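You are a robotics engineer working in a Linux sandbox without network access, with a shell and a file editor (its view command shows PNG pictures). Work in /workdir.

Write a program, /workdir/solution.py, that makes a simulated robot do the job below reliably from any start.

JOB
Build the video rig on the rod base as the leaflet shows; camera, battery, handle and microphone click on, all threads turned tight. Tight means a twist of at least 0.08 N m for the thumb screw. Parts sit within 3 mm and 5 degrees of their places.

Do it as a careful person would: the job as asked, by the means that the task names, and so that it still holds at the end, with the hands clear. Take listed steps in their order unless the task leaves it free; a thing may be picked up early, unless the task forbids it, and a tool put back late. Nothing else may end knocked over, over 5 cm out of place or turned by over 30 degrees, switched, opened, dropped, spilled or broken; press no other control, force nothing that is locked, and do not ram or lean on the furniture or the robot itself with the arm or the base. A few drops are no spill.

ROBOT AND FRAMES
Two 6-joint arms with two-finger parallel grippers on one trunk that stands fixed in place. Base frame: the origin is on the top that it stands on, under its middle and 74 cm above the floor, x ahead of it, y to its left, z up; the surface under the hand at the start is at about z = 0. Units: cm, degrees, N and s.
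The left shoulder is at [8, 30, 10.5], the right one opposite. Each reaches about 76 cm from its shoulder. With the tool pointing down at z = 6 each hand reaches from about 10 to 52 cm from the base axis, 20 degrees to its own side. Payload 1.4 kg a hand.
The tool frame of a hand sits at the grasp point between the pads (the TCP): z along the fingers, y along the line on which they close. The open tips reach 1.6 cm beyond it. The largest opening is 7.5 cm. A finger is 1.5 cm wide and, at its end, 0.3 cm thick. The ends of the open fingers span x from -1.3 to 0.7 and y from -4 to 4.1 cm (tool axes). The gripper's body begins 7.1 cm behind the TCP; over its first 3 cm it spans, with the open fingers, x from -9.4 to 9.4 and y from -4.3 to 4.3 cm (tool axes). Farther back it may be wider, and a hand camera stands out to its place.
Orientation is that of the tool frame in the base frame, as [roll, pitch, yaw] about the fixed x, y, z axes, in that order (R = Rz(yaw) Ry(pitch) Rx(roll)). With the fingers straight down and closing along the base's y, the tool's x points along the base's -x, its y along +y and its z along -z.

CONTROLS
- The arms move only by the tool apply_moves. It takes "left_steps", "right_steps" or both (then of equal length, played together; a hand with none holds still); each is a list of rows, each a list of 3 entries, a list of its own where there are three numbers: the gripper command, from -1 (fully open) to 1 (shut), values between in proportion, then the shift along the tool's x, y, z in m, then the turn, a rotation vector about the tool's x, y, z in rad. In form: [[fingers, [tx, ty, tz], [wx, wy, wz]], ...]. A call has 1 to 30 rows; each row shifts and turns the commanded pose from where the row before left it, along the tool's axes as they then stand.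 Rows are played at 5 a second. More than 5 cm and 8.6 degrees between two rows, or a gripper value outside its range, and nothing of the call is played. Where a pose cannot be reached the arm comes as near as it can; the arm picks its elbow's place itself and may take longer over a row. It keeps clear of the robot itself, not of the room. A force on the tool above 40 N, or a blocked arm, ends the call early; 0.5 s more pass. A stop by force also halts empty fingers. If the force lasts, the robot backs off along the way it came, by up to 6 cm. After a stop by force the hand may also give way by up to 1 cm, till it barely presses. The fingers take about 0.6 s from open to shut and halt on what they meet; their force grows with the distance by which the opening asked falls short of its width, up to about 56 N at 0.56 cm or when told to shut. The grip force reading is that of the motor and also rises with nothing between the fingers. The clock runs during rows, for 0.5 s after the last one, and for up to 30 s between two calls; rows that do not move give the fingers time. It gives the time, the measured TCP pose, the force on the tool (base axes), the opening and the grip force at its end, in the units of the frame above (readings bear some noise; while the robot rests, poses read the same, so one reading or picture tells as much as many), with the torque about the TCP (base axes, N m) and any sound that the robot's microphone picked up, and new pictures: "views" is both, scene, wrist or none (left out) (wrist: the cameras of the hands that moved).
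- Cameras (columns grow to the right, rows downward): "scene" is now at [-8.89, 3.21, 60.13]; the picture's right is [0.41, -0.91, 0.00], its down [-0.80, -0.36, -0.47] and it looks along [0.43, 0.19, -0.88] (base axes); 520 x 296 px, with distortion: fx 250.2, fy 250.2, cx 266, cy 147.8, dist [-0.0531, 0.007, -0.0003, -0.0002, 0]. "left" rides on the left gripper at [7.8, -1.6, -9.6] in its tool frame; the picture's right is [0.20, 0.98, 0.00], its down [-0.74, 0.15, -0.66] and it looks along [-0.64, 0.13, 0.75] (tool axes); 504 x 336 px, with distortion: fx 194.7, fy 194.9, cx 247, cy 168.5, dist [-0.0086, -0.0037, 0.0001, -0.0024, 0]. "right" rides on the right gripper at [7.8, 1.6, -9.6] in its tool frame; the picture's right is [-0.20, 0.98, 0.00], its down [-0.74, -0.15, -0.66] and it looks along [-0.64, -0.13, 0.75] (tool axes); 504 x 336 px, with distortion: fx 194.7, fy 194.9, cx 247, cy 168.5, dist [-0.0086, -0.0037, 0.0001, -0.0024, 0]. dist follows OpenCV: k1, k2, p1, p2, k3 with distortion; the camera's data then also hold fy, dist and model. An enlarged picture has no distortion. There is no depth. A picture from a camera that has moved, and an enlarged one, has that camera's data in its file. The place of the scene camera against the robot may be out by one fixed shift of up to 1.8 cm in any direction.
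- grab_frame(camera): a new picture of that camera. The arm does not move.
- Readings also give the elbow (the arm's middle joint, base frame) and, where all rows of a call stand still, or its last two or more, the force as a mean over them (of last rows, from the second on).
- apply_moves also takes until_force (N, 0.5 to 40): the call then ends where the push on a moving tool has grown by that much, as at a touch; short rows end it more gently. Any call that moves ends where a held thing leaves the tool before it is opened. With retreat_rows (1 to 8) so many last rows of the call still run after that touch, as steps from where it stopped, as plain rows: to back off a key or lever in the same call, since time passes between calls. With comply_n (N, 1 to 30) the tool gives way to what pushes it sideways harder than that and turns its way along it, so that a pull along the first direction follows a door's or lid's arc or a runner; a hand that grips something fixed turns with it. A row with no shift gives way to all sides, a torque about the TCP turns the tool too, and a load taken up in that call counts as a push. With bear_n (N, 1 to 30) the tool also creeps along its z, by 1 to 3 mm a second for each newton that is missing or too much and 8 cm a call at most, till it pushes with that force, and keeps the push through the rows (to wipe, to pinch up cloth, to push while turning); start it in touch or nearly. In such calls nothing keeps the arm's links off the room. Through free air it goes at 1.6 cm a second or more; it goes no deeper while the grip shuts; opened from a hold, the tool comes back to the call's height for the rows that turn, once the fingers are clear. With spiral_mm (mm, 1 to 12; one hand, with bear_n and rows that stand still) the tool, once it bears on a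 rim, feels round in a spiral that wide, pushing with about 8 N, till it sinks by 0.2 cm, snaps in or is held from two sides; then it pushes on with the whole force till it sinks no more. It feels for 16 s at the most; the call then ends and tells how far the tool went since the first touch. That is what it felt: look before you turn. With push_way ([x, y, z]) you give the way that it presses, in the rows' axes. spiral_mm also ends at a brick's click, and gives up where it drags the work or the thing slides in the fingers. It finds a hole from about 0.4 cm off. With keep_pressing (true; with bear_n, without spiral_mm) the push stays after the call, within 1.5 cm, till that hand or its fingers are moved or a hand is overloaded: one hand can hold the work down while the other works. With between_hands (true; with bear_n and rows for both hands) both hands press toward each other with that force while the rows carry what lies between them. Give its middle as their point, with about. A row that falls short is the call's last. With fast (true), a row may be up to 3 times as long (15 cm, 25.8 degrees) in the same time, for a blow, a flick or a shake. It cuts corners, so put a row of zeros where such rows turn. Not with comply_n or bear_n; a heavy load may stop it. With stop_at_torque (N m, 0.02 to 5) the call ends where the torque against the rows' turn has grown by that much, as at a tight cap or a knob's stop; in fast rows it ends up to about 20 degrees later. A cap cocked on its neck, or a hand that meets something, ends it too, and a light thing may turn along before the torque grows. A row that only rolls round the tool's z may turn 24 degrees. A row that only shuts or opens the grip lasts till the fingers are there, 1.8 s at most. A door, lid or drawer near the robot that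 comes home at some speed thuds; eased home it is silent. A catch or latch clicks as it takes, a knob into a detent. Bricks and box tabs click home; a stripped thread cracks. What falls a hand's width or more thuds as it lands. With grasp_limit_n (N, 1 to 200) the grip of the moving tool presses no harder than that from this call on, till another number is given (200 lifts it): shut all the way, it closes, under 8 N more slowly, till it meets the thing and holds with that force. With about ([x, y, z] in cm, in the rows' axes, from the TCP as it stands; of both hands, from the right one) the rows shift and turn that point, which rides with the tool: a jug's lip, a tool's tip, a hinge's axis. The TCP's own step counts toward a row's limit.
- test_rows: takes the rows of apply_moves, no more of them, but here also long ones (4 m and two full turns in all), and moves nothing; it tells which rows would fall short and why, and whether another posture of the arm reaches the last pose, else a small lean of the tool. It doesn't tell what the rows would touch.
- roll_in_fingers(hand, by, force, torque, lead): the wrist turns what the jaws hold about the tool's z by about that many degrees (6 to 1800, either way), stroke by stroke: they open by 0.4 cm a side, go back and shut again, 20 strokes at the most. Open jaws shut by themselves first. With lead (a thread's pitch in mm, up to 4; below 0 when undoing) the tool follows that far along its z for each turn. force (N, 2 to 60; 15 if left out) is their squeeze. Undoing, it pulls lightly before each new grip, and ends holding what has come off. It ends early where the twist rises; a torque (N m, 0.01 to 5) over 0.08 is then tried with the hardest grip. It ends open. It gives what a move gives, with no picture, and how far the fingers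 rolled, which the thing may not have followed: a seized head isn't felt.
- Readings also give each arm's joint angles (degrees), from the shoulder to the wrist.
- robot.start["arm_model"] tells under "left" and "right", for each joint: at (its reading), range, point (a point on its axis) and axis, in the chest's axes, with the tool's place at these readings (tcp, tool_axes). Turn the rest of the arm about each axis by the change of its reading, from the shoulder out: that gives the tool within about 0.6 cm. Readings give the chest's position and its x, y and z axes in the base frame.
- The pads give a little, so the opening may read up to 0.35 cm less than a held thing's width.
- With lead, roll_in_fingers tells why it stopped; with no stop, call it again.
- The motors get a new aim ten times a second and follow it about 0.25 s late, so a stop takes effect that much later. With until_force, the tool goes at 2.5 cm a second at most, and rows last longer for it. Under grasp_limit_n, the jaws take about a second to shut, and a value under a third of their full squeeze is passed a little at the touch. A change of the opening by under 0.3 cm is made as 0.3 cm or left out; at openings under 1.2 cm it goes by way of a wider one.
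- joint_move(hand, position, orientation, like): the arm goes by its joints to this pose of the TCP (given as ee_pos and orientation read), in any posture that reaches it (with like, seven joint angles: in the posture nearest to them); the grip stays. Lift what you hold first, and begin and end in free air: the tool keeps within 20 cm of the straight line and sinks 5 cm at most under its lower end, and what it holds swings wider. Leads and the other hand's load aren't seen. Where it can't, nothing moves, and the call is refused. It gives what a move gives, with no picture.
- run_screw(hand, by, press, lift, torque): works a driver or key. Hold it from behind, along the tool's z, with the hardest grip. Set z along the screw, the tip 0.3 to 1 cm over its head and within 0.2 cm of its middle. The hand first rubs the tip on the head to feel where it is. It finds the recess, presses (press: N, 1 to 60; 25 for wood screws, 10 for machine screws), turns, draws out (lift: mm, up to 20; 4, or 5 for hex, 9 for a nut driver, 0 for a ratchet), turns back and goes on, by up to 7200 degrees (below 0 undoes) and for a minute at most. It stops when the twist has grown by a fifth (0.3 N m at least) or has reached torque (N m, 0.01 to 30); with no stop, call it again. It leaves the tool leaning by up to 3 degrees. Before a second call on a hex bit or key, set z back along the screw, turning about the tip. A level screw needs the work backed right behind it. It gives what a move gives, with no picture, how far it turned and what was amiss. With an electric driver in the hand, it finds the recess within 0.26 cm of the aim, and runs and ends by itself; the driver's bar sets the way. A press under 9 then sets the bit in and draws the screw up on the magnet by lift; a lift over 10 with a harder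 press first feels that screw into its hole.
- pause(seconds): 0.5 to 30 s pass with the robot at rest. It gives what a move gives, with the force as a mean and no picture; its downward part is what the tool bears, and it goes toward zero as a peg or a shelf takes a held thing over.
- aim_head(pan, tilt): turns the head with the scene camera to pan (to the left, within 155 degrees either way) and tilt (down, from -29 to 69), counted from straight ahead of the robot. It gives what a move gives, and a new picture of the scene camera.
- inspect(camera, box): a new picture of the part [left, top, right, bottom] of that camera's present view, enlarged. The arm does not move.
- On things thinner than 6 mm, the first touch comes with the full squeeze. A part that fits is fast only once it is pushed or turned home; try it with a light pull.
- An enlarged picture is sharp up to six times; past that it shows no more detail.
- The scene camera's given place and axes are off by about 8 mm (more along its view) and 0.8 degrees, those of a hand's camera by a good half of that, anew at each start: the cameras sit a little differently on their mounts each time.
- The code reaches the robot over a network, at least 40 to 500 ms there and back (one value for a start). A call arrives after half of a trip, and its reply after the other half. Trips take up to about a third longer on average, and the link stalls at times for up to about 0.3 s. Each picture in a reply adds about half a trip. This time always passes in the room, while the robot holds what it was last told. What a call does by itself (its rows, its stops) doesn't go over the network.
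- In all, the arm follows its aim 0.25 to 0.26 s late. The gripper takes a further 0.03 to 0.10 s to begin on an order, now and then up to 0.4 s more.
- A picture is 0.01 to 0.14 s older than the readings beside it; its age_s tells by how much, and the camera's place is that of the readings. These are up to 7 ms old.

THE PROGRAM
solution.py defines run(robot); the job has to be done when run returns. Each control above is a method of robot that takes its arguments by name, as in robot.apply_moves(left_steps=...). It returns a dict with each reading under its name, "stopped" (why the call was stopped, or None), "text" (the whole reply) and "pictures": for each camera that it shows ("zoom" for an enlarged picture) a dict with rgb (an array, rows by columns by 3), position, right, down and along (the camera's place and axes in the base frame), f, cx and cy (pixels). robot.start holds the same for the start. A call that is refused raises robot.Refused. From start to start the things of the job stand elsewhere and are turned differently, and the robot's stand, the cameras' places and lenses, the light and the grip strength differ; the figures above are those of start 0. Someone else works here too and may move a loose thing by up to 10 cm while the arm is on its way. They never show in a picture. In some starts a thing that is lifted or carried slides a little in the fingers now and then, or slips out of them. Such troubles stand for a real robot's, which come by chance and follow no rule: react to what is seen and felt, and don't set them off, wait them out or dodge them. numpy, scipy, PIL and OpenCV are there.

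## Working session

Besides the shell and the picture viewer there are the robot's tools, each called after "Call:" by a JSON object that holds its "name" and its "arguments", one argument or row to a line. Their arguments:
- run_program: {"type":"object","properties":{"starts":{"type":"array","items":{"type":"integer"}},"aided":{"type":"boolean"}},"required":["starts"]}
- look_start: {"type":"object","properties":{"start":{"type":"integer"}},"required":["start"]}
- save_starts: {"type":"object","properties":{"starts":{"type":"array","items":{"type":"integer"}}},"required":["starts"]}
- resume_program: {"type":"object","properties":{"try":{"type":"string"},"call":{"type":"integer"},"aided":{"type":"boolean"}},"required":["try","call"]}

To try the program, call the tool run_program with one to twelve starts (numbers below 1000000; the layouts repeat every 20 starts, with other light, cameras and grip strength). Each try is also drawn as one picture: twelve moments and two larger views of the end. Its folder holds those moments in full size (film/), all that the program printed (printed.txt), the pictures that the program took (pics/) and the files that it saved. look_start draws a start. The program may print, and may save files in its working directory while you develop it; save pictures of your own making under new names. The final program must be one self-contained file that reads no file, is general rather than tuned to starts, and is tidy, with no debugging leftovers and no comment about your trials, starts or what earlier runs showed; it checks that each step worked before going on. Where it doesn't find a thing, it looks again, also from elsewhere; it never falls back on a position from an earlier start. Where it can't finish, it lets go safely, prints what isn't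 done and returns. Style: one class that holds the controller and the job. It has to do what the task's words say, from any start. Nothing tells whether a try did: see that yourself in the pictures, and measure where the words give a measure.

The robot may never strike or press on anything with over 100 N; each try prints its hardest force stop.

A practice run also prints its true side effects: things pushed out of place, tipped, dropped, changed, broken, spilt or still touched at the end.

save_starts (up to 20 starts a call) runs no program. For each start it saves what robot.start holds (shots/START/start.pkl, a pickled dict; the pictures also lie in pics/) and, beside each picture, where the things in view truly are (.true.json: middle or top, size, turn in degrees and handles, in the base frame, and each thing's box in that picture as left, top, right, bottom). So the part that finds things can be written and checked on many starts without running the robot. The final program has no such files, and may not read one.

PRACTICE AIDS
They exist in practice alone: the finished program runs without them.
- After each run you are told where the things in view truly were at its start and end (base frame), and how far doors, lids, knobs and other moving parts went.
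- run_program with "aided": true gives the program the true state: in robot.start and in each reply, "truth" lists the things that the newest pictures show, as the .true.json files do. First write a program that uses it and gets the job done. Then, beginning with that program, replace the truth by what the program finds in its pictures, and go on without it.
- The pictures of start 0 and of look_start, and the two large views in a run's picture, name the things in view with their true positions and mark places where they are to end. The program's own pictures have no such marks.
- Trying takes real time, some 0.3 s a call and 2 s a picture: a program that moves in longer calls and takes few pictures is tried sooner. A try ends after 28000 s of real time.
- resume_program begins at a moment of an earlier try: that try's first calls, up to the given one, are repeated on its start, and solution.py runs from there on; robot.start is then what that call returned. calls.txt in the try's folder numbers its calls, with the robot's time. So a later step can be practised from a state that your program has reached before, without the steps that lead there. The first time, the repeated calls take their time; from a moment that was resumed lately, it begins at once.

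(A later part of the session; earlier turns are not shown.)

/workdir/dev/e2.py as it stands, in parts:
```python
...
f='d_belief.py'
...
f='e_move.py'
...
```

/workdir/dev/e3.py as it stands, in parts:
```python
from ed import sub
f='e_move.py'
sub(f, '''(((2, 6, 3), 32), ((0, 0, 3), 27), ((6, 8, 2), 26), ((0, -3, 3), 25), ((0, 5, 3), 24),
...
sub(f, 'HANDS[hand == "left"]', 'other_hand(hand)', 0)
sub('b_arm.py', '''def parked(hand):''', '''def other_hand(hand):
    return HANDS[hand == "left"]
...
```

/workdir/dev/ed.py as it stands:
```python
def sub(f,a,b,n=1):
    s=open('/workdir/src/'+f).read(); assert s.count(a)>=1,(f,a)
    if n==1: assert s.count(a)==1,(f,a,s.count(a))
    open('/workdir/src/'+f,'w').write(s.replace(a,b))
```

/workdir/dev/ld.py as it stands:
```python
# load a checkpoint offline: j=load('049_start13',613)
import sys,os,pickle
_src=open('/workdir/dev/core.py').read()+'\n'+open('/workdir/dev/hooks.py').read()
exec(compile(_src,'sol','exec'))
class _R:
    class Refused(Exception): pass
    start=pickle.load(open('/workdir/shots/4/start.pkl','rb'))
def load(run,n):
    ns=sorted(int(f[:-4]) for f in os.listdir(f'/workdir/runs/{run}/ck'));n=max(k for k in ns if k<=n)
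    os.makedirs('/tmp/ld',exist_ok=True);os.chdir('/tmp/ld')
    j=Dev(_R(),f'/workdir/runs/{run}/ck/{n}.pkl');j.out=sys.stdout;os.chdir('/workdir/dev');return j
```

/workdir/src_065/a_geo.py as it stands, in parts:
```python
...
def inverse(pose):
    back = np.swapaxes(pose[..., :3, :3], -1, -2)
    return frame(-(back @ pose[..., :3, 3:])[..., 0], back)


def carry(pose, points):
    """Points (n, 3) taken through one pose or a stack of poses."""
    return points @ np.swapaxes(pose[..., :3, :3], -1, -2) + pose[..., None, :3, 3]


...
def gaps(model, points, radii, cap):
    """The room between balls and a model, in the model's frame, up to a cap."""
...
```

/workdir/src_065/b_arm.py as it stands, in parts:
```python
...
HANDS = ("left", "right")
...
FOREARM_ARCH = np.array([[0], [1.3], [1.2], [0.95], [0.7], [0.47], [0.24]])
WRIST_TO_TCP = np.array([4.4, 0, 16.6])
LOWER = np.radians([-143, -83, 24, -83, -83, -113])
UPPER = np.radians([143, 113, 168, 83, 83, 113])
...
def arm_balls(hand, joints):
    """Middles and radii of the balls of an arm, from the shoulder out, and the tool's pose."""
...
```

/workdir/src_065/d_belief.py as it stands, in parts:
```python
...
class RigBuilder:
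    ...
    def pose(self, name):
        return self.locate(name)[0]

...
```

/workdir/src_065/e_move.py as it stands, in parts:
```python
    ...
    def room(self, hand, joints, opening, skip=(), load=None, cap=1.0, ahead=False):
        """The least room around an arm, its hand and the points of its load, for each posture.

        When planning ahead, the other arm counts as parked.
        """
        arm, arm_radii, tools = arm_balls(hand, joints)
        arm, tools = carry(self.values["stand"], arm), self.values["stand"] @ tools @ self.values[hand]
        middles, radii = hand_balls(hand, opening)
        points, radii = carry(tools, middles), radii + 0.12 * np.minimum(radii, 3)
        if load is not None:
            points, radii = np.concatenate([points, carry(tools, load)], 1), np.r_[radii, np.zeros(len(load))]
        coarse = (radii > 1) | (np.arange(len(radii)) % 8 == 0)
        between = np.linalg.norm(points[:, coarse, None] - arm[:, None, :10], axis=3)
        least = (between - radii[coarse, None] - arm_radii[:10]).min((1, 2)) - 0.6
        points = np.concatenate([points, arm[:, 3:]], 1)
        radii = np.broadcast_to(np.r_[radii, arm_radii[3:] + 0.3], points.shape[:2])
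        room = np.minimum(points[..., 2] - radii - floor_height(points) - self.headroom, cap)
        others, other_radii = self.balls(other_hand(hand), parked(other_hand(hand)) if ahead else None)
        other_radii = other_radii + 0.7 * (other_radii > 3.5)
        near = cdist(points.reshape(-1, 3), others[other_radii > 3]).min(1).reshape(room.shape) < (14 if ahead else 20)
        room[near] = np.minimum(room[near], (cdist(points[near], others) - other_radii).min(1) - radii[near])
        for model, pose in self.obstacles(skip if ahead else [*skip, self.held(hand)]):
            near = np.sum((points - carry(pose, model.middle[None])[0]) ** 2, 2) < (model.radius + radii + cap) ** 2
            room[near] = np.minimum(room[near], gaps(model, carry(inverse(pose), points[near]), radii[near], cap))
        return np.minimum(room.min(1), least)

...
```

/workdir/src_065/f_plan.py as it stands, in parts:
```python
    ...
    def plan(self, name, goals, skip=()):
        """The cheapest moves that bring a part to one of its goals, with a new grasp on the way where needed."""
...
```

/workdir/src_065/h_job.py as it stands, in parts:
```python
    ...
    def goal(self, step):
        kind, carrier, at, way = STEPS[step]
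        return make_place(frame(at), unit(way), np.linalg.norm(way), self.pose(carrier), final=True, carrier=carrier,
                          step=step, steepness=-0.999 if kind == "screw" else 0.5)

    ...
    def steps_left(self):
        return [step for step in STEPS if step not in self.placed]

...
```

```bash
cd /workdir/src; cat f_plan.py
```

```text
    # ------------------------------------------------------------ planning

    def price(self, kind, place, grasps):
        """What each hand, spin and grasp costs at a place, going by the arms' reach and the room over the table."""
        tools = place.pose @ kind.spins[:, None] @ grasps.poses
        place.reach, place.room = np.full((2, 2) + tools.shape[:2], np.inf)
        place.checked = False
        for side, hand in enumerate(HANDS):
            spins, which = np.nonzero(tools[..., 2, 2] < place.steepness)
            left = np.full(len(spins), np.inf)
            for back, way, lean in ((0, 0, place.lean), (APPROACH, 0, 2 * place.lean), (0, 1, 2 * place.lean)):
                at = shifted(tools[spins, which] @ frame(-back * Z), way * place.way)
                middles = carry(inverse(grasps.poses[which]), kind.model.middle[None])[:, 0]
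                left = np.minimum(left, leeway_under(hand, self.joints_for(hand, at, lean), middles, 0 if back else kind.weight))
                spins, which, left = spins[left > 0], which[left > 0], left[left > 0]
            short = -leeway(self.joints_for(hand, tools[spins, which])).clip(max=0)
            middles, radii = hand_balls(hand, kind.opening(grasps.widths[which]))
            points = carry(tools[spins, which], middles)
            place.room[side, spins, which] = np.min(points[..., 2] - radii - floor_height(points), 1, initial=0.5)
            place.reach[side, spins, which] = 3 / (left + 3) + 0.5 * (1 + tools[spins, which, 2, 2]) + 0.15 * short + place.cost

    def check_room(self, name, place, grasps, skip):
        """Measure how close the arm comes to all other things at a place; in a tight spot, less room will do."""
        place.checked = True
        for side, hand in enumerate(HANDS):
            spins, which = np.nonzero(np.isfinite(place_costs(place)[side]))
            for first in range(0, len(spins), 60):
                some = spins[first:first + 60], which[first:first + 60]
                tools, widths = place.pose @ self.parts[name].spins[some[0]] @ grasps.poses[some[1]], grasps.widths[some[1]]
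                poses = [tools @ frame(-back * APPROACH * Z) for back in (0, 0.4, 1)]
                poses += [shifted(tools, share * place.way) for share in (0.5, 1)]
                openings = np.concatenate(3 * [self.parts[name].opening(widths)] + 2 * [widths])
                room = self.room(hand, self.joints_for(hand, np.vstack(poses), 2 * place.lean), openings, [name, *skip], None, 0.5, True)
                place.room[side][some] = room.reshape(5, -1).min(0) + self.squeeze

    def crowding(self, kind, pose, obstacles, cap):
        """The room between a part at a pose and each obstacle, up to a cap."""
        points = carry(pose, kind.hull)
        return np.array([gaps(model, carry(inverse(at), points), np.zeros(len(points)), cap).min()
                         if np.linalg.norm(carry(at, model.middle[None]) - points[0]) < model.radius + 2 * kind.model.radius + cap
                         else cap for model, at in obstacles])

    def free_places(self, name, final=False):
        """Places on the board and the table, away from the rig, to set a part down; at worst the way it is held."""
        kind, obstacles = self.parts[name], self.obstacles([name]) + [(self.building_room, self.pose("base"))]
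        spots = corners(np.arange(-17, 19, 1.5), np.arange(-33, 47, 1.5), 0)
        radius = min(kind.model.radius, 4.5)
        spots = spots[floor_height(spots, 0.6 * radius + 1) == floor_height(spots, -0.6 * radius - 1)]
        room = np.min([gaps(model, carry(inverse(pose), spots + 1.5 * Z), np.zeros(len(spots)), 12) for model, pose in obstacles], 0)
        if final:
            room[np.linalg.norm(spots - self.pose(name)[:3, 3], axis=1) < 8] = 0
        rests, places = [(down, kind.awkward * (down is kind.rests[-1])) for down in kind.rests], []
        if self.parents[name] in HANDS:
            rests.append((self.values[name][2, :3], 12.0))
        while room.max() > radius + 1 and len(places) < 300:
            spot = spots[room.argmax()]
            room[np.linalg.norm(spots - spot, axis=1) < 8] = 0
            for (down, cost), yaw in itertools.product(rests, np.radians(np.arange(0, 360, 30))):
                axes = turn(2, yaw) @ Rotation.align_vectors([-Z], [down])[0].as_matrix()
                position = (spot - axes @ kind.model.middle) * [1, 1, 0] + (floor_height(spot) - lowest(kind.model, axes)) * Z
                points = carry(frame(position, axes), kind.hull)
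                low = points[points[:, 2] < floor_height(spot) + 1.1]
                level = all((floor_height(low, rim) == floor_height(spot)).all() for rim in (0.7, -0.7))
                if level and self.crowding(kind, frame(position, axes), obstacles, 1.5).min() >= 1.5:
                    places.append(make_place(frame(position, axes), final=final, cost=cost + 1.5 * (floor_height(spot) == 0)))
        return places

    def seats(self, name, final=False):
        """The part's holders that are free."""
        return [make_place(seat, Z, SEAT_DEPTHS[PARTS[name]], final=final) for seat in SEATS.get(PARTS[name], [])
                if PARTS[name] in SEAT_DEPTHS and self.crowding(self.parts[name], seat, self.obstacles([name])[3:], 0.5).min(initial=1) >= 0.5]

    def plan(self, name, goals, skip=()):
        """The cheapest moves that bring a part to one of its goals, with a new grasp on the way where needed."""
        kind, holder = self.parts[name], self.parents[name]
        grasps = SimpleNamespace(poses=kind.grasps, widths=kind.widths, costs=kind.costs + self.mishaps.get(name, 0), pairs={})
        if holder in HANDS:
            grasps.poses = np.vstack([kind.grasps, inverse(self.values[name])[None]])
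            grasps.widths, grasps.costs = np.r_[kind.widths, self.opening(holder)], np.r_[grasps.costs, 9]
        start = make_place(self.pose(name), Z, 2.0, lean=8)
        self.price(kind, start, grasps)
        if holder in HANDS:
            start.reach[:], start.room[:], start.checked = np.inf, 0.5, True
            start.reach[HANDS.index(holder), 0, -1] = -9
        places, best = [start], None
        for more in (lambda: goals + self.seats(name), lambda: self.free_places(name)):
            for place in more():
                self.price(kind, place, grasps)
                places.append(place)
            best = self.cheapest(name, places, grasps, skip)
            if best and best[-1].total < REGRASP * (min(len(best), 2) + 2) or np.isinf(place_costs(start)).all():
                break
        return best

    def cheapest(self, name, places, grasps, skip):
        """The best chain of moves from the first place to a final one; room is checked only where it leads.

        The graph's nodes are the places and then the holds: each grasp in the left hand, then in the right.
        """
        spins, count, size = self.parts[name].spins, len(places), len(grasps.poses)
        final = np.flatnonzero([place.final for place in places])
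        costs = np.array([place_costs(place).min(1).ravel() for place in places])
        taking = np.tile(grasps.costs, 2) + REGRASP
        while len(final):
            at, hold = np.nonzero(np.isfinite(costs))
            back = at > 0
            graph = csr_matrix((np.r_[costs[at, hold] + taking[hold], costs[at, hold][back]],
                                (np.r_[at, count + hold[back]], np.r_[count + hold, at[back]])), (count + 2 * size,) * 2)
            so_far, before = dijkstra(graph, indices=0, return_predecessors=True)
            to_go, after, _ = dijkstra(graph.T, indices=final, return_predecessors=True, min_only=True)
            passing = self.best_handover(name, grasps, so_far[count:], (to_go[count:] + taking), to_go[0])
            if passing is None and np.isinf(to_go[0]):
                break
            chain = [0] if passing is None else [count + passing.giving, count + passing.taking]
            while before[chain[0]] >= 0:
                chain.insert(0, before[chain[0]])
            while after[chain[-1]] >= 0:
                chain.append(after[chain[-1]])
            unchecked = [node for node in chain if node < count and not places[node].checked]
            for node in unchecked:
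                self.check_room(name, places[node], grasps, skip)
                costs[node] = place_costs(places[node]).min(1).ravel()
            if unchecked:
                continue
            moves = []
            for origin, hold, end in zip(chain, chain[1:], chain[2:]):
                if hold >= count:
                    side, which = divmod(hold - count, size)
                    spin = [spins[place_costs(places[node])[side, :, which].argmin()] if node < count else passing.spin
                            for node in (origin, end)]
                    moves.append(SimpleNamespace(hand=HANDS[side], which=which, grasp=spin[0] @ grasps.poses[which],
                                                 width=grasps.widths[which], to=places[end] if end < count else None,
                                                 turn=spin[1] @ inverse(spin[0]), total=passing.total if passing else to_go[0]))
            return moves
        return None

    def best_handover(self, name, grasps, so_far, to_go, bound):
        """The cheapest way to pass a part from hand to hand, if it beats a bound."""
        spins, radius, size = self.parts[name].spins, self.model(name).radius, len(grasps.poses)
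        spins = spins[::max(1, len(spins) // 8)]
        offers = []
        for side in (0, 1):
            gives, takes = (first * size + np.argsort(costs[first * size:][:size])[:120]
                            for first, costs in ((side, so_far), (1 - side, to_go)))
            give, take, spin = (grid.ravel() for grid in np.meshgrid(gives, takes, np.arange(len(spins))))
            facing_each_other = np.einsum("ni,nij,nj->n", grasps.poses[give % size, :3, 2], spins[spin, :3, :3],
                                          grasps.poses[take % size, :3, 2])
            least = so_far[give] + to_go[take] + HANDOVER + 2 * self.fumbles.count(name) + 1.5 * (facing_each_other + 0.5).clip(0)
            offers.append(np.c_[least, give, take, spin][(facing_each_other < 0.5) & (least < bound)])
        offers, best = np.vstack(offers), None
        for least, *key in offers[np.argsort(offers[:, 0])[:6000]]:
            if least > bound - 0.3:
                break
            give, take, spin = key = tuple(map(int, key))
            giver, a, b = HANDS[give // size], grasps.poses[give % size], spins[spin] @ grasps.poses[take % size]
            if key not in grasps.pairs:
                widths = grasps.widths[[give % size, take % size]]
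                grasps.pairs[key] = [room_between(giver, (a, b), widths, self.parts[name].opening(widths)), None]
            room = grasps.pairs[key][0]
            total = least + 0.5 / min(room, 0.8) - 0.625 if room > np.clip(0.12 * radius, 0.25, 0.6) else np.inf
            if total < bound and grasps.pairs[key][1] is None:
                grasps.pairs[key][1] = self.meeting(name, giver, a, b) is not None
            if total < bound and grasps.pairs[key][1]:
                bound, best = total, SimpleNamespace(giving=give, taking=take, spin=spins[spin], total=total)
        return best

    def meeting(self, name, giver, giving, taking):
        """The giver's posture in which the other hand best comes at a part, given both grasps."""
        kind, hands = self.parts[name], (giver, other_hand(giver))
        rng, backs = np.random.default_rng(0), frame(-np.outer((0, APPROACH, 2.2 * APPROACH), Z))
        low, high = carry(self.values["stand"], np.array([(17, -18, 15), (45, 18, 33)]))

        def reachable(middles, axes, least):
            poses, left = frame(middles - axes @ kind.model.middle, axes), np.full(len(axes), np.inf)
            for (back, weight), (hand, grasp) in itertools.product(zip(backs[::-1], (0, 0, kind.weight)), zip(hands, (giving, taking))):
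                joints = self.joints_for(hand, poses @ grasp @ back)
                left = np.minimum(left, leeway_under(hand, joints, self.middle(name, inverse(grasp)), weight))
                poses, left = poses[left > least], left[left > least]
            return poses, left
        poses, left = reachable(rng.uniform(low, high, (8000, 3)), Rotation.random(8000, rng).as_matrix(), -8)
        if 0 < len(poses) and np.sum(left > 3) < 40:
            poses = np.resize(poses[np.argsort(-left)[:40]], (2000, 4, 4))
            poses, left = reachable((carry(poses, kind.model.middle[None])[:, 0] + rng.normal(0, 5, (2000, 3))).clip(low, high),
                                    poses[:, :3, :3] @ Rotation.from_rotvec(rng.normal(0, 0.15, (2000, 3))).as_matrix(), 3)
        poses, left = poses[left > 3], left[left > 3]
        costs = 20 / (left + 5) + 0.04 * carry(poses, kind.model.middle[None])[:, 0, 2]
        costs += sum(2 * (np.abs(self.joints_for(hand, poses @ grasp)[:, 0]) - 0.9).clip(0) for hand, grasp in zip(hands, (giving, taking)))
        for pose in poses[np.argsort(costs)[:25]]:
            joints = [self.joints_for(hand, pose @ grasp @ backs) for hand, grasp in zip(hands, (giving, taking))]
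            if room_between_arms(hands, joints) > 2 and all(
                    self.room(hand, at, WIDEST, [name], carry(inverse(grasp), kind.hull), 3.5, True).min() >= 3.5
                    for hand, at, grasp in zip(hands, joints, (giving, taking))):
                return joints[0][0]
        return None

    def in_the_way(self, name, goal):
        """The loose parts that a part would run into on its way to a goal."""
        others = [other for other in self.loose() if other != name]
        room = [self.crowding(self.parts[name], shifted(goal.pose, share * goal.way),
                              [(self.model(other), self.pose(other)) for other in others], 1.0) for share in (0, 0.5, 1.1)]
        return [other for other, least in zip(others, np.min(room, 0)) if least < 0.6]

    def neighbours(self, name, goal):
        """The loose parts that are near a part or its goal, the nearest first."""
        others = [other for other in self.loose() if other != name]
        room = np.min([self.crowding(self.parts[name], pose, [(self.model(other), self.pose(other)) for other in others], 10)
                       for pose in (self.pose(name), goal.pose, shifted(goal.pose, goal.way))], 0)
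        return [others[index] for index in np.argsort(room) if room[index] < 10]
```

```bash
cd /workdir/dev; python3 - <<'EOF'
from ed import sub
sub('b_arm.py','LOWER = np.radians([-143, -83, 24, -83, -83, -113])','LOWER = np.radians([-143, -83, 31, -83, -83, -113])')
sub('b_arm.py','WRIST_TO_TCP = np.array','ARM_BERTH = np.repeat([1.5, 0.3], [8, 10])\nWRIST_TO_TCP = np.array')
sub('e_move.py','np.r_[radii, arm_radii[3:] + 0.3]','np.r_[radii, (arm_radii + ARM_BERTH)[3:]]')
EOF
python3 build.py x5.py; cat x5.py; sed -n 1,140p ../src/h_job.py
```

```text
def run(robot):
    import io, traceback
    j=Dev(robot);j.patience=14
    try:
        with contextlib.redirect_stdout(j.out): j.build()
    except BaseException: j.log('CRASH', traceback.format_exc()[-900:])
    finally: j.finish_log()
    print('left', j.steps_left()[:1], 'troubles', getattr(j, 'troubles', 0))

    # ------------------------------------------------------------ the job

    def prepare(self):
        """Clear the view, find everything and learn the arms' errors."""
        for hand in HANDS:
            now = self.joints(hand)
            self.glide(hand, [now, raised(now), raised(parked(hand)), parked(hand)])
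        self.find_bench()
        self.search(self.tiles(), self.missing())
        self.headroom = 7.0 * bool(self.missing())
        for hand in HANDS:
            self.calibrate(hand)
        self.margin, self.headroom = 1.5, 0.0
        self.free_base()
        self.look_around()

    def look_around(self):
        """Look from above with the hands' cameras for the parts that are still missing."""
        spots = np.array([(14, 2), (14, 26), (14, -22), (-3, -22), (-3, 28), (8, 44), (8, -36), (-12, 2), (2, 12), (2, -10)])
        for name in set(self.missing()) & set(self.last_seen):
            spots = spots[np.argsort(np.linalg.norm(spots - self.last_seen[name][:2], axis=1))]
        for x, y in spots + self.rng.uniform(-2, 2, spots.shape):
            hand = "left" if y > self.values["stand"][1, 3] else "right"
            if not self.missing() or any(map(self.held, HANDS)):
                break
            self.park(other_hand(hand))
            self.headroom = 10.0
            try:
                seen = self.peer(hand, np.array([x, y, 1.0]), 30, [])
            finally:
                self.headroom = 0.0
            if seen:
                view = self.take(hand)
                self.observe_bench([view])
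                self.search([view], self.missing())

    def survey(self):
        """Check that the loose parts still lie where they were, and find those that do not."""
        self.park(*HANDS)
        views = self.tiles()
        self.observe_bench(views, [(0.4, 3), (3, 12)])
        for name in self.loose():
            if self.shows("scene", name) > 0.5 and not any(self.match(view, name, 0.8) for view in views):
                self.doubt(name, 0.1, 1.0)
                if not self.regard(name, "scene", least=0.75):
                    self.forget(name)
        self.search(views, self.missing())
        if self.last_seen:
            self.look_around()
            self.last_seen = {}

    def bring(self, name, goals, moves=None):
        """Take a part to one of its goals, planning anew after each grasp."""
        for count in range(12):
            moves = moves if moves and not count else self.plan(name, goals)
            if not moves:
                raise RuntimeError(f"no way to move the {name}")
            self.doing = name, moves[0]
            if self.parents[name] != moves[0].hand:
                self.pick(name, moves[0])
            elif moves[0].to is None:
                self.doing = name, moves[1]
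                self.hand_over(name, moves[1])
            elif self.put(name, moves[0]) and moves[0].to.final:
                return
        raise RuntimeError(f"the {name} took too many grasps")

    def set_aside(self, name):
        seats = self.seats(name, final=True) if self.parents[name] in HANDS else []
        self.bring(name, seats + self.free_places(name, final=True))

    def goal(self, step):
        kind, carrier, at, way = STEPS[step]
        return make_place(frame(at), unit(way), np.linalg.norm(way), self.pose(carrier), final=True, carrier=carrier,
                          step=step, steepness=-0.999 if kind == "screw" else 0.5)

    def fetch(self, step):
        """Bring the handiest part for a step to its place, after clearing what is in its way."""
        def spares():
            return [name for name in self.parts if PARTS.get(name) == STEPS[step][0] and name not in self.entered]
        for name in filter(None, map(self.held, HANDS)):
            if name not in spares() or self.in_the_way(name, self.goal(step)):
                self.set_aside(name)
        if not spares():
            self.park(*HANDS)
            self.look_around()
        verified, moved = False, []
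        for _ in range(7):
            names = [name for name in spares() if self.parents[name] in HANDS] or spares()
            if not names:
                raise RuntimeError(f"the {step} was not found")
            goal = self.goal(step)
            plans = {name: self.plan(name, [goal]) for name in names}
            name = min(names, key=lambda name: plans[name][0].total if plans[name] else np.inf)
            blockers = self.in_the_way(name, goal)
            if plans[name] and not blockers:
                return self.bring(name, [goal], plans[name])
            if self.parents[name] in HANDS:
                self.set_aside(name)
            elif not verified and not blockers:
                self.verify(name)
                verified = True
            else:
                near = [other for other in self.neighbours(name, goal) if other not in moved]
                blockers = blockers or [other for other in near if self.plan(name, [goal], [other])][:1]
                other = next((other for other in blockers + near if self.plan(other, self.free_places(other, final=True))), None)
                if other is None:
                    break
                self.set_aside(other)
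                moved.append(other)
        self.squeeze = min(self.squeeze + 0.15, 0.45)
        raise RuntimeError(f"no way to bring the {step} to its place")

    def verify(self, name):
        """Make sure where a part lies, or give it up as lost."""
        self.doubt(name, 0.4, 4)
        if self.misses.count(name) > 2 or not self.confirm(name) or name not in self.entered and not self.lies_steadily(name):
            self.forget(name)
        elif name not in self.entered:
            self.ground(name)
        elif self.gap(name, self.entered[name].to) > self.entered[name].to.depth + 0.2:
            del self.entered[name]

    def error(self, name):
        """How far a part is from its place, as a share of what is allowed; a long guide sees to the sides."""
        place = self.entered[name].to
        distance = np.linalg.norm(self.middle(name) - self.middle(name, self.short_of(place, 0)))
        return max(distance / (0.6 if place.depth > 2 else 0.3), self.tilt(name, place) / 5,
                   abs(self.gap(name, place)) / WIDEST_GAPS.get(PARTS[name], 0.3))

    def adjust(self, name):
        """Take hold of a part that is in its opening again, till it sits where it should."""
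        move, allowance = self.entered[name], -0.04
        for _ in range(4):
            if self.parents[name] not in HANDS:
                if self.error(name) < 0.7 and (PARTS[name] != "screw" or name in self.tight):
                    return
                self.doing, move.to.aside = (name, move), np.zeros(3)
                self.seize(name, move)
```

```bash
cd /workdir/dev; cat > /tmp/ua.py <<'EOF'
import sys; sys.path.insert(0,'/workdir/dev')
from ld import *
import glob
np.set_printoptions(precision=1,suppress=True,linewidth=200)
for run in sorted(glob.glob('/workdir/runs/06[35]_*'))[int(sys.argv[1])::2]:
    run=run.split('/')[-1]
    c=pickle.load(open(f'/workdir/runs/{run}/calls.pkl','rb'))
    ns=sorted(int(f[:-4]) for f in os.listdir(f'/workdir/runs/{run}/ck'))
    cur=None;out={}
    for x in c:
        r=x[3]
        if not isinstance(r,dict) or x[0]<ns[0]: continue
        k=max(n for n in ns if n<=x[0])
        if k!=cur:
            j=load(run,k);cur=k
        for h in HANDS:
            a=r.get(h+'_joint angles')
            if not a or a[1]<35: continue
            q=np.radians([-a[0],a[1],a[3],a[4],90-a[5],-a[6]])+j.values[h+' arm']
            arm,rad,_=arm_balls(h,q[None]);arm=carry(j.values['stand'],arm)[0][3:8]
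            for n,kind in j.parts.items():
                if j.parents.get(n) in HANDS or n not in j.values: continue
                g=gaps(kind.model,carry(inverse(j.pose(n)),arm),rad[3:8],8).min()
                if g<3.2 and g<out.get((n,h[0]),(9,))[0]: out[(n,h[0])]=(round(float(g),1),x[0])
    print(run,out,flush=True)
EOF
(timeout 550 python3 /tmp/ua.py 0 > /tmp/ua0.txt 2>&1 &) ; timeout 550 python3 /tmp/ua.py 1 > /tmp/ua1.txt 2>&1; sleep 5; cat /tmp/ua0.txt /tmp/ua1.txt | sort | cut -c1-250
```

```text
(no output)
```

```bash
cd /workdir/dev; cat > /tmp/pl.py <<'EOF'
import sys; sys.path.insert(0,'/workdir/dev')
from ld import *
for run,n in (('065_start90',240),('063_start70',342)):
    j=load(run,n)
    print(run,j.steps_left()[:2],j.parents.get('thumb screw 2'))
    for name in ('thumb screw 1','thumb screw 2'):
        if name not in j.entered:
            for st in [s for s in j.steps_left() if 'screw' in s]:
                j.plan(name,[j.goal(st)])
EOF
timeout 500 python3 /tmp/pl.py 2>&1 | cut -c1-200
```

```text
065_start90 ['far thumb screw', 'near thumb screw'] bench
[240 648s 23r] PLAN thumb screw 1 19.0s 45>rT45 lH r0:6.8
[240 648s 36r] PLAN thumb screw 1 13.2s 45>rT45 lH r0:6.8
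[240 648s 47r] PLAN thumb screw 2 10.3s 14>rT21 lH r0:12.8
[240 648s 57r] PLAN thumb screw 2 10.2s 14>rT21 lH r0:12.8
063_start70 ['near thumb screw', 'lens support'] bench
[342 986s 13r] PLAN thumb screw 2 8.1s 45>rT45 lH r0:7.8
```

```bash
cd /workdir/dev; python3 - <<'EOF'
s=open('/tmp/ua.py').read()
s=s.replace("""        if k!=cur:
            j=load(run,k);cur=k
""","")
s=s.replace("""            if not a or a[1]<35: continue
""","""            if not a or a[1]<42: continue
            if cur is None or k-cur>25:
                j=load(run,k);cur=k
""")
open('/tmp/ua.py','w').write(s)
EOF
time python3 -c "
from ld import *
import time
t=time.time();j=load('065_start90',240);print(time.time()-t)
t=time.time();j=load('065_start90',340);print(time.time()-t)"
(timeout 500 python3 /tmp/ua.py 0 > /tmp/ua0.txt 2>&1 &) ; timeout 500 python3 /tmp/ua.py 1 > /tmp/ua1.txt 2>&1; sleep 5; cat /tmp/ua0.txt /tmp/ua1.txt | sort | cut -c1-250
```

```text
4.438039779663086
4.37822699546814
063_start61 {}
063_start62 {}
063_start63 {}
063_start64 {}
063_start65 {}
063_start66 {}
063_start67 {}
063_start68 {}
063_start69 {}
063_start70 {('hood', 'l'): (0.7, 350)}
063_start71 {}
063_start72 {}
065_start73 {}
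065_start74 {}
065_start75 {}
065_start76 {}
065_start77 {}
065_start78 {}
065_start79 {}
065_start80 {}
065_start82 {}
065_start85 {}
065_start87 {}
065_start90 {('hood', 'l'): (0.6, 248)}
real	0m9.295s
user	0m11.012s
sys	0m0.283s
```

```bash
cd /workdir/dev; python3 build.py final; wc /workdir/solution.py; cat ../src/a_geo.py
```

```text
  2575  16695 142910 /workdir/solution.py
import contextlib
import itertools
from types import SimpleNamespace

import cv2
import numpy as np
from scipy.linalg import block_diag
from scipy.sparse import csr_matrix
from scipy.sparse.csgraph import dijkstra
from scipy.spatial import ConvexHull
from scipy.spatial.distance import cdist
from scipy.spatial.transform import Rotation

X, Y, Z = np.eye(3)

# Brightness, redness and blueness (logarithms, with the board as the reference), then their spreads.
PALETTE = {"board": (-0.05, 0.075, -0.19, 0.25, 0.04, 0.06), "table": (0.08, 0, -0.03, 0.08, 0.03, 0.04),
           "white": (0.25, 0, 0, 0.25, 0.04, 0.06), "steel": (-0.2, 0, 0, 0.45, 0.05, 0.07),
           "foam": (-0.7, 0, 0.02, 0.25, 0.05, 0.07),
           "dark": (-1.1, 0, -0.02, 0.4, 0.07, 0.1), "black": (-1.6, 0, 0, 0.5, 0.08, 0.1),
           "red": (-1, 1.05, -0.23, 0.5, 0.3, 0.15), "orange": (-0.5, 0.38, -0.8, 0.45, 0.12, 0.3),
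           "green": (-0.8, -0.55, -0.35, 0.45, 0.2, 0.15), "blue": (-0.5, -0.41, 0.35, 0.4, 0.12, 0.12),
           "brown": (-0.7, 0.35, -0.31, 0.35, 0.08, 0.1)}
COLOURS = list(PALETTE)
LOOK_ALIKES = [("white", "steel"), ("foam", "dark", "black", "steel"), ("red", "brown"), ("orange", "brown"),
               ("brown", "red", "orange"), ("green",), ("blue",)]


# ---------------------------------------------------------------- rigid motions

def unit(v):
    return v / (np.linalg.norm(v, axis=-1, keepdims=True) + 1e-12)


def turn(axis, angle):
    """Rotation matrices about a coordinate axis (0, 1 or 2), in radians."""
    angle = np.asarray(angle, float)
    i, j = (axis + 1) % 3, (axis + 2) % 3
    out = np.zeros(angle.shape + (3, 3))
    out[..., axis, axis] = 1
    out[..., i, i] = out[..., j, j] = np.cos(angle)
    out[..., j, i] = np.sin(angle)
    out[..., i, j] = -np.sin(angle)
    return out


def frame(position=(0, 0, 0), axes=np.eye(3)):
    position, axes = np.asarray(position, float), np.asarray(axes, float)
    out = np.zeros(np.broadcast_shapes(position.shape[:-1], axes.shape[:-2]) + (4, 4))
    out[..., :3, :3], out[..., :3, 3], out[..., 3, 3] = axes, position, 1
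    return out


def inverse(pose):
    back = np.swapaxes(pose[..., :3, :3], -1, -2)
    return frame(-(back @ pose[..., :3, 3:])[..., 0], back)


def carry(pose, points):
    """Points (n, 3) taken through one pose or a stack of poses."""
    return points @ np.swapaxes(pose[..., :3, :3], -1, -2) + pose[..., None, :3, 3]


def shifted(pose, by):
    return frame(pose[..., :3, 3] + by, pose[..., :3, :3])


def from_twist(twist):
    return frame(twist[..., :3], Rotation.from_rotvec(twist[..., 3:]).as_matrix())


def to_twist(pose):
    return np.concatenate([pose[..., :3, 3], Rotation.from_matrix(pose[..., :3, :3]).as_rotvec()], -1)


def apart(a, b):
    """The distance in cm and the angle in degrees between poses."""
    cosine = (np.sum(a[..., :3, :3] * b[..., :3, :3], (-1, -2)) - 1) / 2
    return np.linalg.norm(a[..., :3, 3] - b[..., :3, 3], axis=-1), np.degrees(np.arccos(np.clip(cosine, -1, 1)))


def adjoint(pose):
    out = np.zeros((6, 6))
    out[:3, :3] = out[3:, 3:] = pose[:3, :3]
    out[:3, 3:] = np.cross(pose[:3, 3], pose[:3, :3], axis=0)
    return out


def spread(shift, degrees):
    """Covariance of a pose from standard deviations in cm and degrees."""
    return np.diag(np.r_[np.broadcast_to(shift, 3), np.radians(np.broadcast_to(degrees, 3))] ** 2)


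# ---------------------------------------------------------------- shapes

def solid(points, colour, rounding=0.0, rings=()):
    """A convex solid, grown by a rounding radius, with the rims of its holes as rings."""
    points = np.asarray(points, float)
    hull = ConvexHull(points)
    normals = hull.equations[:, :3]
    edges = []
    for face, (corners, others) in enumerate(zip(hull.simplices, hull.neighbors)):
        for k, other in enumerate(others):
            bend = normals[face] @ normals[other]
            if other > face and bend < 0.9999:
                a, b = points[np.delete(corners, k)]
                edges.append((a, b, normals[face], normals[other], bend < 0.8 and rounding < 0.3, rounding))
    for ring, normal in rings:
        edges += [(a, b, normal, normal, True, 0.0) for a, b in zip(ring, np.roll(ring, -1, 0))]
    planes = hull.equations[np.unique(hull.equations.round(4) + 0.0, axis=0, return_index=True)[1]]
    middle = (points.min(0) + points.max(0)) / 2
    return SimpleNamespace(points=points, colour=colour, rounding=rounding, edges=edges,
                           faces=points[hull.simplices], face_normals=normals,
                           normals=planes[:, :3], offsets=rounding - planes[:, 3], middle=middle,
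                           half=np.ptp(points, axis=0) / 2 + rounding,
                           radius=np.linalg.norm(points - middle, axis=1).max() + rounding)


def corners(xs, ys, zs):
    return np.array(list(itertools.product(*[np.atleast_1d(s) for s in (xs, ys, zs)])), float)


def both(half, middle=0.0):
    return middle - half, middle + half


def box(xs, ys, zs, colour, rounding=0.0, rings=()):
    inner = [(low + rounding, high - rounding) for low, high in (xs, ys, zs)]
    return solid(corners(*inner), colour, rounding, rings)


def circle(middle, radius, axis, sides=24):
    angle = (np.arange(sides) + 0.5) * 2 * np.pi / sides
    u, v = np.eye(3)[(axis + 1) % 3], np.eye(3)[(axis + 2) % 3]
    return np.asarray(middle) + 1.003 * radius * (np.outer(np.cos(angle), u) + np.outer(np.sin(angle), v))


def drum(axis, profile, colour, middle=(0, 0, 0), rings=()):
    """A solid of revolution from (place along the axis, radius) pairs."""
    points = [circle(np.array(middle) + along * np.eye(3)[axis], radius, axis) for along, radius in profile]
    return solid(np.vstack(points), colour, 0.0, rings)


def rectangle(xs, ys, z):
    return corners(xs, ys, z)[[0, 1, 3, 2]]


def foot(half_x, ys, top, colour, depth=0.6, chamfer=0.3):
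    """The chamfered plug under a part that clicks on."""
    tip = corners(both(half_x - chamfer), (ys[0] + chamfer, ys[1] - chamfer), top - depth)
    return solid(np.vstack([corners(both(half_x), ys, (top - depth + chamfer, top)), tip]), colour)


def shape(solids, step=0.25):
    """Solids joined to one rigid shape, with their edges cut into short pieces."""
    rows = []
    for owner, part in enumerate(solids):
        for a, b, left, right, crease, rounding in part.edges:
            length = np.linalg.norm(b - a)
            count = max(1, round(length / max(step, length / 60)))
            for share in (np.arange(count) + 0.5) / count:
                rows.append(np.r_[a + share * (b - a), (b - a) / length, left, right,
                                  crease, rounding, length / count, owner])
    rows = np.array(rows)
    points = np.vstack([part.points for part in solids])
    middle = (points.min(0) + points.max(0)) / 2
    return SimpleNamespace(solids=solids, points=points, middle=middle, skin=skin(solids), templates={},
                           radius=max(np.linalg.norm(s.points - middle, axis=1).max() + s.rounding for s in solids),
                           at=rows[:, :3], along=rows[:, 3:6], left=rows[:, 6:9], right=rows[:, 9:12],
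                           crease=rows[:, 12] > 0, rounding=rows[:, 13], length=rows[:, 14],
                           owner=rows[:, 15].astype(int))


def skin(solids, count=500):
    """Points spread over the surface of solids, with their normals and colours."""
    faces = np.vstack([part.faces + part.rounding * part.face_normals[:, None] for part in solids])
    normals = np.vstack([part.face_normals for part in solids])
    owner = np.concatenate([np.full(len(part.faces), k) for k, part in enumerate(solids)])
    area = np.linalg.norm(np.cross(faces[:, 1] - faces[:, 0], faces[:, 2] - faces[:, 0]), axis=1)
    weight = np.cumsum(area / np.sqrt(np.bincount(owner, area))[owner])
    face = np.searchsorted(weight, (np.arange(count) + 0.5) / count * weight[-1])
    mix = np.random.default_rng(0).dirichlet(np.ones(3), count)
    return SimpleNamespace(at=np.einsum("ij,ijk->ik", mix, faces[face]), normal=normals[face], owner=owner[face],
                           colour=np.array([COLOURS.index(part.colour) for part in solids])[owner[face]])


def facing(model, eye):
    """The surface points of a model that show well from the eye."""
    spots = select(model.skin, np.sum(unit(eye - model.skin.at) * model.skin.normal, 1) > 0.35)
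    return select(spots, ~hidden(model, eye, spots.at, spots.owner, 0.0))


def hidden(model, eye, points, owner=None, margin=-0.03):
    """Which points the model hides from the eye, all in the model's frame."""
    out = np.zeros(len(points), bool)
    rays = points - eye
    reach = np.linalg.norm(rays, axis=1)
    for index, part in enumerate(model.solids):
        to_middle = part.middle - eye
        ahead = np.clip(rays @ to_middle / reach, 0, reach)
        near = to_middle @ to_middle - 2 * ahead * (rays @ to_middle) / reach + ahead ** 2
        near = (near < (part.radius + margin) ** 2) & ~out
        if owner is not None:
            near &= owner != index
        if not near.any():
            continue
        slope = rays[near] @ part.normals.T
        slope[np.abs(slope) < 1e-9] = 1e-9
        cross = (part.offsets + margin - part.normals @ eye) / slope
        enter = np.where(slope < 0, cross, 0).max(1)
        out[near] = enter < np.where(slope > 0, cross, 1).min(1).clip(max=1)
    return out


def gaps(model, points, radii, cap):
    """The room between balls and a model, in the model's frame, up to a cap."""
    out = np.full(len(points), float(cap))
    for part in model.solids:
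        room = np.linalg.norm(np.maximum(np.abs(points - part.middle) - part.half, 0), axis=1) - radii
        near = np.flatnonzero(room < cap)
        sunk = (points[near] @ part.normals.T - part.offsets).max(1)
        out[near] = np.minimum(out[near], np.where(sunk > 0, np.maximum(room[near], sunk - radii[near]),
                                                   sunk - radii[near]))
    return out


def outline(model, eye):
    """The edge pieces of a model that show from the eye: points, directions and outward sides."""
    to_eye = eye - model.at
    left = np.einsum("ij,ij->i", to_eye, model.left) > model.rounding
    right = np.einsum("ij,ij->i", to_eye, model.right) > model.rounding
    rim = left != right
    keep = np.flatnonzero(rim | (model.crease & left))
    rim, mean = rim[keep], unit(model.left[keep] + model.right[keep])
    side = unit(np.cross(model.along[keep], to_eye[keep]))
    side *= np.where(np.einsum("ij,ij->i", side, mean) < 0, -1, 1)[:, None]
    points = model.at[keep] + model.rounding[keep, None] * np.where(rim[:, None], side, mean)
    seen = ~hidden(model, eye, points, model.owner[keep])
    keep = keep[seen]
    return SimpleNamespace(at=points[seen], along=model.along[keep], side=side[seen], rim=rim[seen],
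                           length=model.length[keep], owner=model.owner[keep])


def select(record, keep):
    return SimpleNamespace(**{key: value[keep] for key, value in vars(record).items()})


# ---------------------------------------------------------------- pictures

def make_view(picture):
    """A picture without lens distortion, with its camera's given pose."""
    rgb, f = np.asarray(picture["rgb"], np.uint8), float(picture["f"])
    centre = np.array([picture["cx"], picture["cy"]], float) - 0.5
    if picture.get("dist") is not None:
        lens = np.array([[f, 0, centre[0]], [0, picture.get("fy", f), centre[1]], [0, 0, 1]])
        plain = np.array([[f, 0, centre[0]], [0, f, centre[1]], [0, 0, 1]])
        grid = cv2.initUndistortRectifyMap(lens, np.asarray(picture["dist"], float), None, plain,
                                           rgb.shape[1::-1], cv2.CV_32FC1)
        rgb = cv2.remap(rgb, *grid, cv2.INTER_CUBIC, borderMode=cv2.BORDER_REPLICATE)
    axes = np.array([picture["right"], picture["down"], picture["along"]], float).T
    return SimpleNamespace(image=rgb.astype(np.float32), f=f, centre=centre, size=np.array(rgb.shape[1::-1]),
                           given=frame(picture["position"], Rotation.from_matrix(axes).as_matrix()),
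                           edge_maps=None, colours=None)


def project(view, points):
    return view.centre + view.f * points[..., :2] / np.maximum(points[..., 2:], 0.5)


def in_picture(view, pixels, border=3):
    return np.all((pixels > border) & (pixels < view.size - 1 - border), -1)


def edge_maps(view):
    """For eight edge directions, each pixel's distance to the nearest such edge."""
    if view.edge_maps is None:
        soft = cv2.GaussianBlur(np.log(view.image + 25), (0, 0), 1.0)
        soft = np.dstack([soft, 2 * (soft[..., 0] - soft[..., 2])])
        dx, dy = (cv2.Sobel(soft, cv2.CV_32F, *order) / 8 for order in ((1, 0), (0, 1)))
        best = (dx ** 2 + dy ** 2).argmax(2)[..., None]
        dx, dy = (np.take_along_axis(d, best, 2)[..., 0] for d in (dx, dy))
        edges = cv2.Canny((dx * 1000).astype(np.int16), (dy * 1000).astype(np.int16), 22, 45, L2gradient=True) > 0
        angle = np.arctan2(dy, dx) * 8 / np.pi
        view.edge_maps = np.stack([cv2.distanceTransform(
            np.uint8(~(edges & (np.abs((angle - k + 4) % 8 - 4) < 1))), cv2.DIST_L2, 3) for k in range(8)])
    return view.edge_maps


def pieces_in_view(view, model, pose, blocked=None, most=400):
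    """Visible edge pieces of a model at a pose in the camera's frame, evenly thinned."""
    pieces = outline(model, inverse(pose)[:3, 3])
    points = carry(pose, pieces.at)
    pieces.pixel = project(view, points)
    run = project(view, points + 0.01 * pieces.along @ pose[:3, :3].T) - pieces.pixel
    out = project(view, points + 0.01 * pieces.side @ pose[:3, :3].T) - pieces.pixel
    normal = unit(run[:, ::-1] * [1, -1])
    pieces.normal = normal * np.where(np.sum(normal * out, 1) < 0, -1, 1)[:, None]
    pieces.span = np.linalg.norm(run, axis=1) * 100 * pieces.length
    pieces.depth = points[:, 2]
    pieces.shiny = pieces.rim & np.array([part.colour == "steel" for part in model.solids])[pieces.owner]
    keep = in_picture(view, pieces.pixel) & (pieces.depth > 3)
    if blocked is not None and keep.any():
        keep[keep] = ~blocked(points[keep])
    pieces = select(pieces, keep)
    if len(pieces.span):
        total = np.cumsum(pieces.span)
        marks = np.arange(total[0] / 2, total[-1], max(3, total[-1] / most))
        pieces = select(pieces, np.unique(np.searchsorted(total, marks)))
        pieces.span = np.full(len(pieces.at), total[-1] / len(pieces.at))
    return pieces


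def edge_candidates(view, pieces, reach):
    """Places and contrasts of the edges met along each piece's normal; on steel, a highlight's rim counts little."""
    steps = np.arange(-reach - 2, reach + 2.5, 1.0)
    along = pieces.normal[:, ::-1] * [1, -1]
    profile = 0
    for aside in (-2, -1, 0, 1, 2):
        at = (pieces.pixel + aside * along)[:, None] + steps[:, None] * pieces.normal[:, None]
        profile = profile + cv2.remap(view.image, at.astype(np.float32), None, cv2.INTER_LINEAR,
                                      borderMode=cv2.BORDER_REPLICATE) / 5
    change, level = profile[:, 2:] - profile[:, :-2], profile[:, 2:] + profile[:, :-2] + 50
    light = level * change.sum(2, keepdims=True) / level.sum(2, keepdims=True)
    change = np.where(pieces.shiny[:, None, None], 4 * (change - light) + np.maximum(light, 0.45 * light), change)
    slope = np.linalg.norm(change, axis=2)
    contrast = np.linalg.norm(change / level, axis=2)[:, 1:-1]
    before, here, after = slope[:, :-2], slope[:, 1:-1], slope[:, 2:]
    peak = (here > before) & (here >= after)
    place = steps[2:-2] + np.where(peak, 0.5 * (after - before) / np.maximum(2 * here - before - after, 1e-6), 0)
    return place, peak * np.clip((contrast - 0.025) / 0.15, 0, 1)


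def pixel_rates(view, pose, pieces):
    """How far each piece moves along its normal for a twist of the model in its own frame."""
    points = carry(pose, pieces.at)
    slant = np.sum(pieces.normal * points[:, :2], 1) / points[:, 2]
    rate = (np.c_[pieces.normal, -slant] * (view.f / points[:, 2:])) @ pose[:3, :3]
    return np.c_[rate, np.cross(pieces.at, rate)]


def mirage_rates(view, pieces):
    """How far reflections may seem to move either long side of a steel rod, at its one end and at the other."""
    long = pieces.shiny & (np.abs(pieces.along[:, 1]) > 0.99)
    first = pieces.normal @ pieces.normal[long.argmax()] > 0
    rates = np.c_[first, ~first][:, :, None] * (0.5 + np.outer(pieces.at[:, 1], (1, -1)) / 14)[:, None]
    return rates.reshape(-1, 4) * (0.07 * long * view.f / pieces.depth)[:, None]


def coarse_search(view, pieces, pose, cov, rng):
    """The twist, drawn from the prior, that best lays the pieces on the picture's edges."""
    pieces = select(pieces, np.linspace(0, len(pieces.at) - 1, min(120, len(pieces.at))).astype(int))
    maps = edge_maps(view)
    kind = np.round(np.arctan2(pieces.normal[:, 1], pieces.normal[:, 0]) * 8 / np.pi).astype(int) % 8
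    values, vectors = np.linalg.eigh(cov)
    root = vectors * np.sqrt(values.clip(0))
    rates = pixel_rates(view, pose, pieces) @ root
    width = np.sqrt(np.mean(np.sum(rates ** 2, 1)))
    draws = np.vstack([np.zeros(6), 1.3 * rng.standard_normal((1500, 6))])
    for scale in (0.35, 0.22, 0.13, 0.08, 0.05):
        pixels = project(view, carry(pose @ from_twist(draws @ root.T), pieces.at))
        column, row = np.moveaxis(np.clip(pixels + 0.5, 0, view.size - 1).astype(int), -1, 0)
        blur = max(1.5, scale * width)
        score = np.mean(1 / (1 + (maps[kind, row, column] / blur) ** 2), 1) - 0.004 * np.sum(draws ** 2, 1)
        best = draws[np.argsort(-score)[:25]]
        draws = np.vstack([best, np.repeat(best, 24, 0) + 1.3 * scale * rng.standard_normal((600, 6))])
    return root @ best[0]


def track(view, model, pose, cov, rng, blocked=None):
    """Fit a model to a picture from a prior pose in the camera's frame, with random draws around it if rng is given.

    Gives the pose, the picture's information about it, and the share of edges that were found.
    """
    pieces = pieces_in_view(view, model, pose, blocked)
    if len(pieces.at) < 12:
        return None
    rates = pixel_rates(view, pose, pieces)
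    width = np.sqrt(np.mean(np.sum(rates @ cov * rates, 1)))
    twist = coarse_search(view, pieces, pose, cov, rng) if rng and width > 2.5 else np.zeros(6)
    prior, step = block_diag(np.linalg.inv(cov + 1e-10 * np.eye(6)), np.eye(4)), np.zeros(10)
    for blurs in ((np.clip(0.25 * width, 3, 6), 3, 2.2), (2.2, 1.5, 1.1), (1.1, 0.8, 0.8)):
        now = pose @ from_twist(twist)
        pieces = pieces_in_view(view, model, now, blocked)
        if len(pieces.at) < 12:
            return None
        place, contrast = edge_candidates(view, pieces, int(2.5 * blurs[0]) + 3)
        rates = np.c_[pixel_rates(view, now, pieces), mirage_rates(view, pieces)]
        slack = 0.02 * view.f / pieces.depth
        noise = (0.4 ** 2 + slack ** 2) * max(1.0, len(slack) / 25)
        step[:6] = 0
        for blur in np.repeat(blurs, 2):
            miss = place - (rates @ step)[:, None]
            chance = contrast * np.exp(-0.5 * miss ** 2 / (blur ** 2 + slack ** 2)[:, None])
            total = chance.sum(1)
            found = total / (total + 0.12)
            error = np.sum(chance * place, 1) / (total + 1e-9)
            weighted = rates.T * (found / noise)
            info, pull = weighted @ rates, weighted @ error
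            step = np.linalg.solve(info + prior, pull - prior[:, :6] @ twist)
        twist = to_twist(from_twist(twist) @ from_twist(step[:6]))
    kept = np.c_[np.eye(6), -info[:6, 6:] @ np.linalg.inv(info[6:, 6:] + np.eye(4))]
    info = kept @ info[:, :6]
    return SimpleNamespace(pose=pose @ from_twist(twist), twist=twist, info=info, pull=kept @ pull - info @ step[:6],
                           share=float(np.mean(found) / 0.85), count=len(found),
                           support=float(np.sum((found - 0.4) * pieces.span * np.where(pieces.rim, 1, 0.3))),
                           surprise=float(twist @ prior[:6, :6] @ twist + step[6:] @ step[6:]), pieces=pieces, found=found)


def colour_maps(view):
    """For each colour of the palette, how well each pixel matches it."""
    if view.colours is None:
        level = np.log(cv2.GaussianBlur(view.image, (0, 0), 0.7) / view.board + 0.06) - np.log(1.06)
        level = np.stack([level.mean(2), level[..., 0] - level[..., 1] + 0.075, level[..., 2] - level[..., 1] - 0.19])
        table = np.float32(list(PALETTE.values()))[..., None, None]
        near = np.stack([(1 + np.sum(((level - row[:3]) / row[3:]) ** 2, 0) / 6) ** -3 for row in table])
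        behind = near[0] + 0.04 + np.multiply.outer(np.float32([2 * (name != "white") for name in PALETTE]), near[1])
        view.colours = np.ascontiguousarray(near / (near + behind), np.float32)
    return view.colours


def look_up(view, maps, kinds, points):
    column, row = np.moveaxis(np.clip(project(view, points) + 0.5, 0, view.size - 1).astype(int), -1, 0)
    return maps[kinds, row, column]


def near_side(view, model, pose, blocked):
    """The colours and places of the points on a model's near side, and which of them a picture shows."""
    spots = facing(model, inverse(pose)[:3, 3])
    points = carry(pose, spots.at)
    return spots.colour, points, in_picture(view, project(view, points)) & ~blocked(points)


def colour_match(view, model, pose, blocked):
    """How well the picture shows the model's colours at a pose in the camera's frame."""
    colours, points, shown = near_side(view, model, pose, blocked)
    return float(look_up(view, colour_maps(view), colours[shown], points[shown]).mean()) if shown.any() else 0.0


def thinned(record, count, weight=None):
    total = np.cumsum(np.ones(len(record.at)) if weight is None else weight)
    return select(record, np.searchsorted(total, (np.arange(count) + 0.5) / count * total[-1]))


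def template(model, eye):
    """Some edge pieces and surface points that show from about this eye."""
    key = tuple(np.round(8 * unit(eye - model.middle))) + (round(2 * np.log(np.linalg.norm(eye - model.middle))),)
    if key not in model.templates:
        pieces = outline(model, eye)
        model.templates[key] = thinned(pieces, 60, pieces.length), thinned(facing(model, eye), 50)
    return model.templates[key]


def lowest(model, axes):
    return min((part.points @ axes[2]).min() - part.rounding for part in model.solids)


def guesses(view, camera, model, key, rests, spots, floor, count):
    """The best resting poses of a model whose key solid lies over one of the spots (n, 2).

    camera is the camera's pose and floor gives the height of the surface under spots.
    """
    back, edges, colours = inverse(camera), edge_maps(view), colour_maps(view)
    anchor, found = model.solids[key].middle, []
    for down in rests:
        tipped = Rotation.align_vectors([-Z], [down])[0].as_matrix()
        places = np.c_[spots, floor(spots) + anchor @ tipped[2] - lowest(model, tipped)]
        seen = carry(back, places)
        near = cv2.dilate(colours[COLOURS.index(model.solids[key].colour)], np.ones((3, 3)),
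                          iterations=max(1, int(0.3 * view.f / np.median(seen[:, 2]))))
        likely = look_up(view, near[None], 0, seen) > 0.65
        places = places[likely & in_picture(view, project(view, seen))]
        cells = np.unique(np.floor(places[:, :2] / 10), axis=0, return_inverse=True)[1].ravel()
        for cell in np.unique(cells):
            here = places[cells == cell]
            middle, seen = here.mean(0), carry(back, here)[:, None]
            blur = max(1.5, 0.25 * view.f / seen[:, 0, 2].mean())
            for yaw in np.linspace(0, 2 * np.pi, int(np.clip(7 * model.radius, 20, 48)), endpoint=False):
                axes = turn(2, yaw) @ tipped
                pieces, patches = template(model, anchor + (camera[:3, 3] - middle) @ axes)
                into = (back[:3, :3] @ axes).T
                points = (pieces.at - anchor) @ into
                run = np.subtract(*project(view, seen.mean(0) + [points + 0.01 * pieces.along @ into, points]))
                kinds = np.round(np.arctan2(run[:, 0], -run[:, 1]) * 8 / np.pi).astype(int) % 8
                score = (np.mean(1 / (1 + (look_up(view, edges, kinds, seen + points) / blur) ** 2), 1)
                         * look_up(view, colours, patches.colour, seen + (patches.at - anchor) @ into).mean(1))
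                found.append((score.max(), frame(here[score.argmax()] - axes @ anchor, axes)))
    best = []
    for score, pose in sorted(found, key=lambda entry: -entry[0]):
        if len(best) < count and all(np.linalg.norm(carry(pose, model.points) - carry(other, model.points), axis=1).max()
                                     > 0.5 * model.radius for _, other in best):
            best.append((score, pose))
    return best


def about_middle(model, pose, shift, degrees):
    """Covariance of a model's own twist from spreads along and about the world's axes at its middle."""
    change = adjoint(frame(model.middle, pose[:3, :3].T))
    return change @ spread(shift, degrees) @ change.T
```

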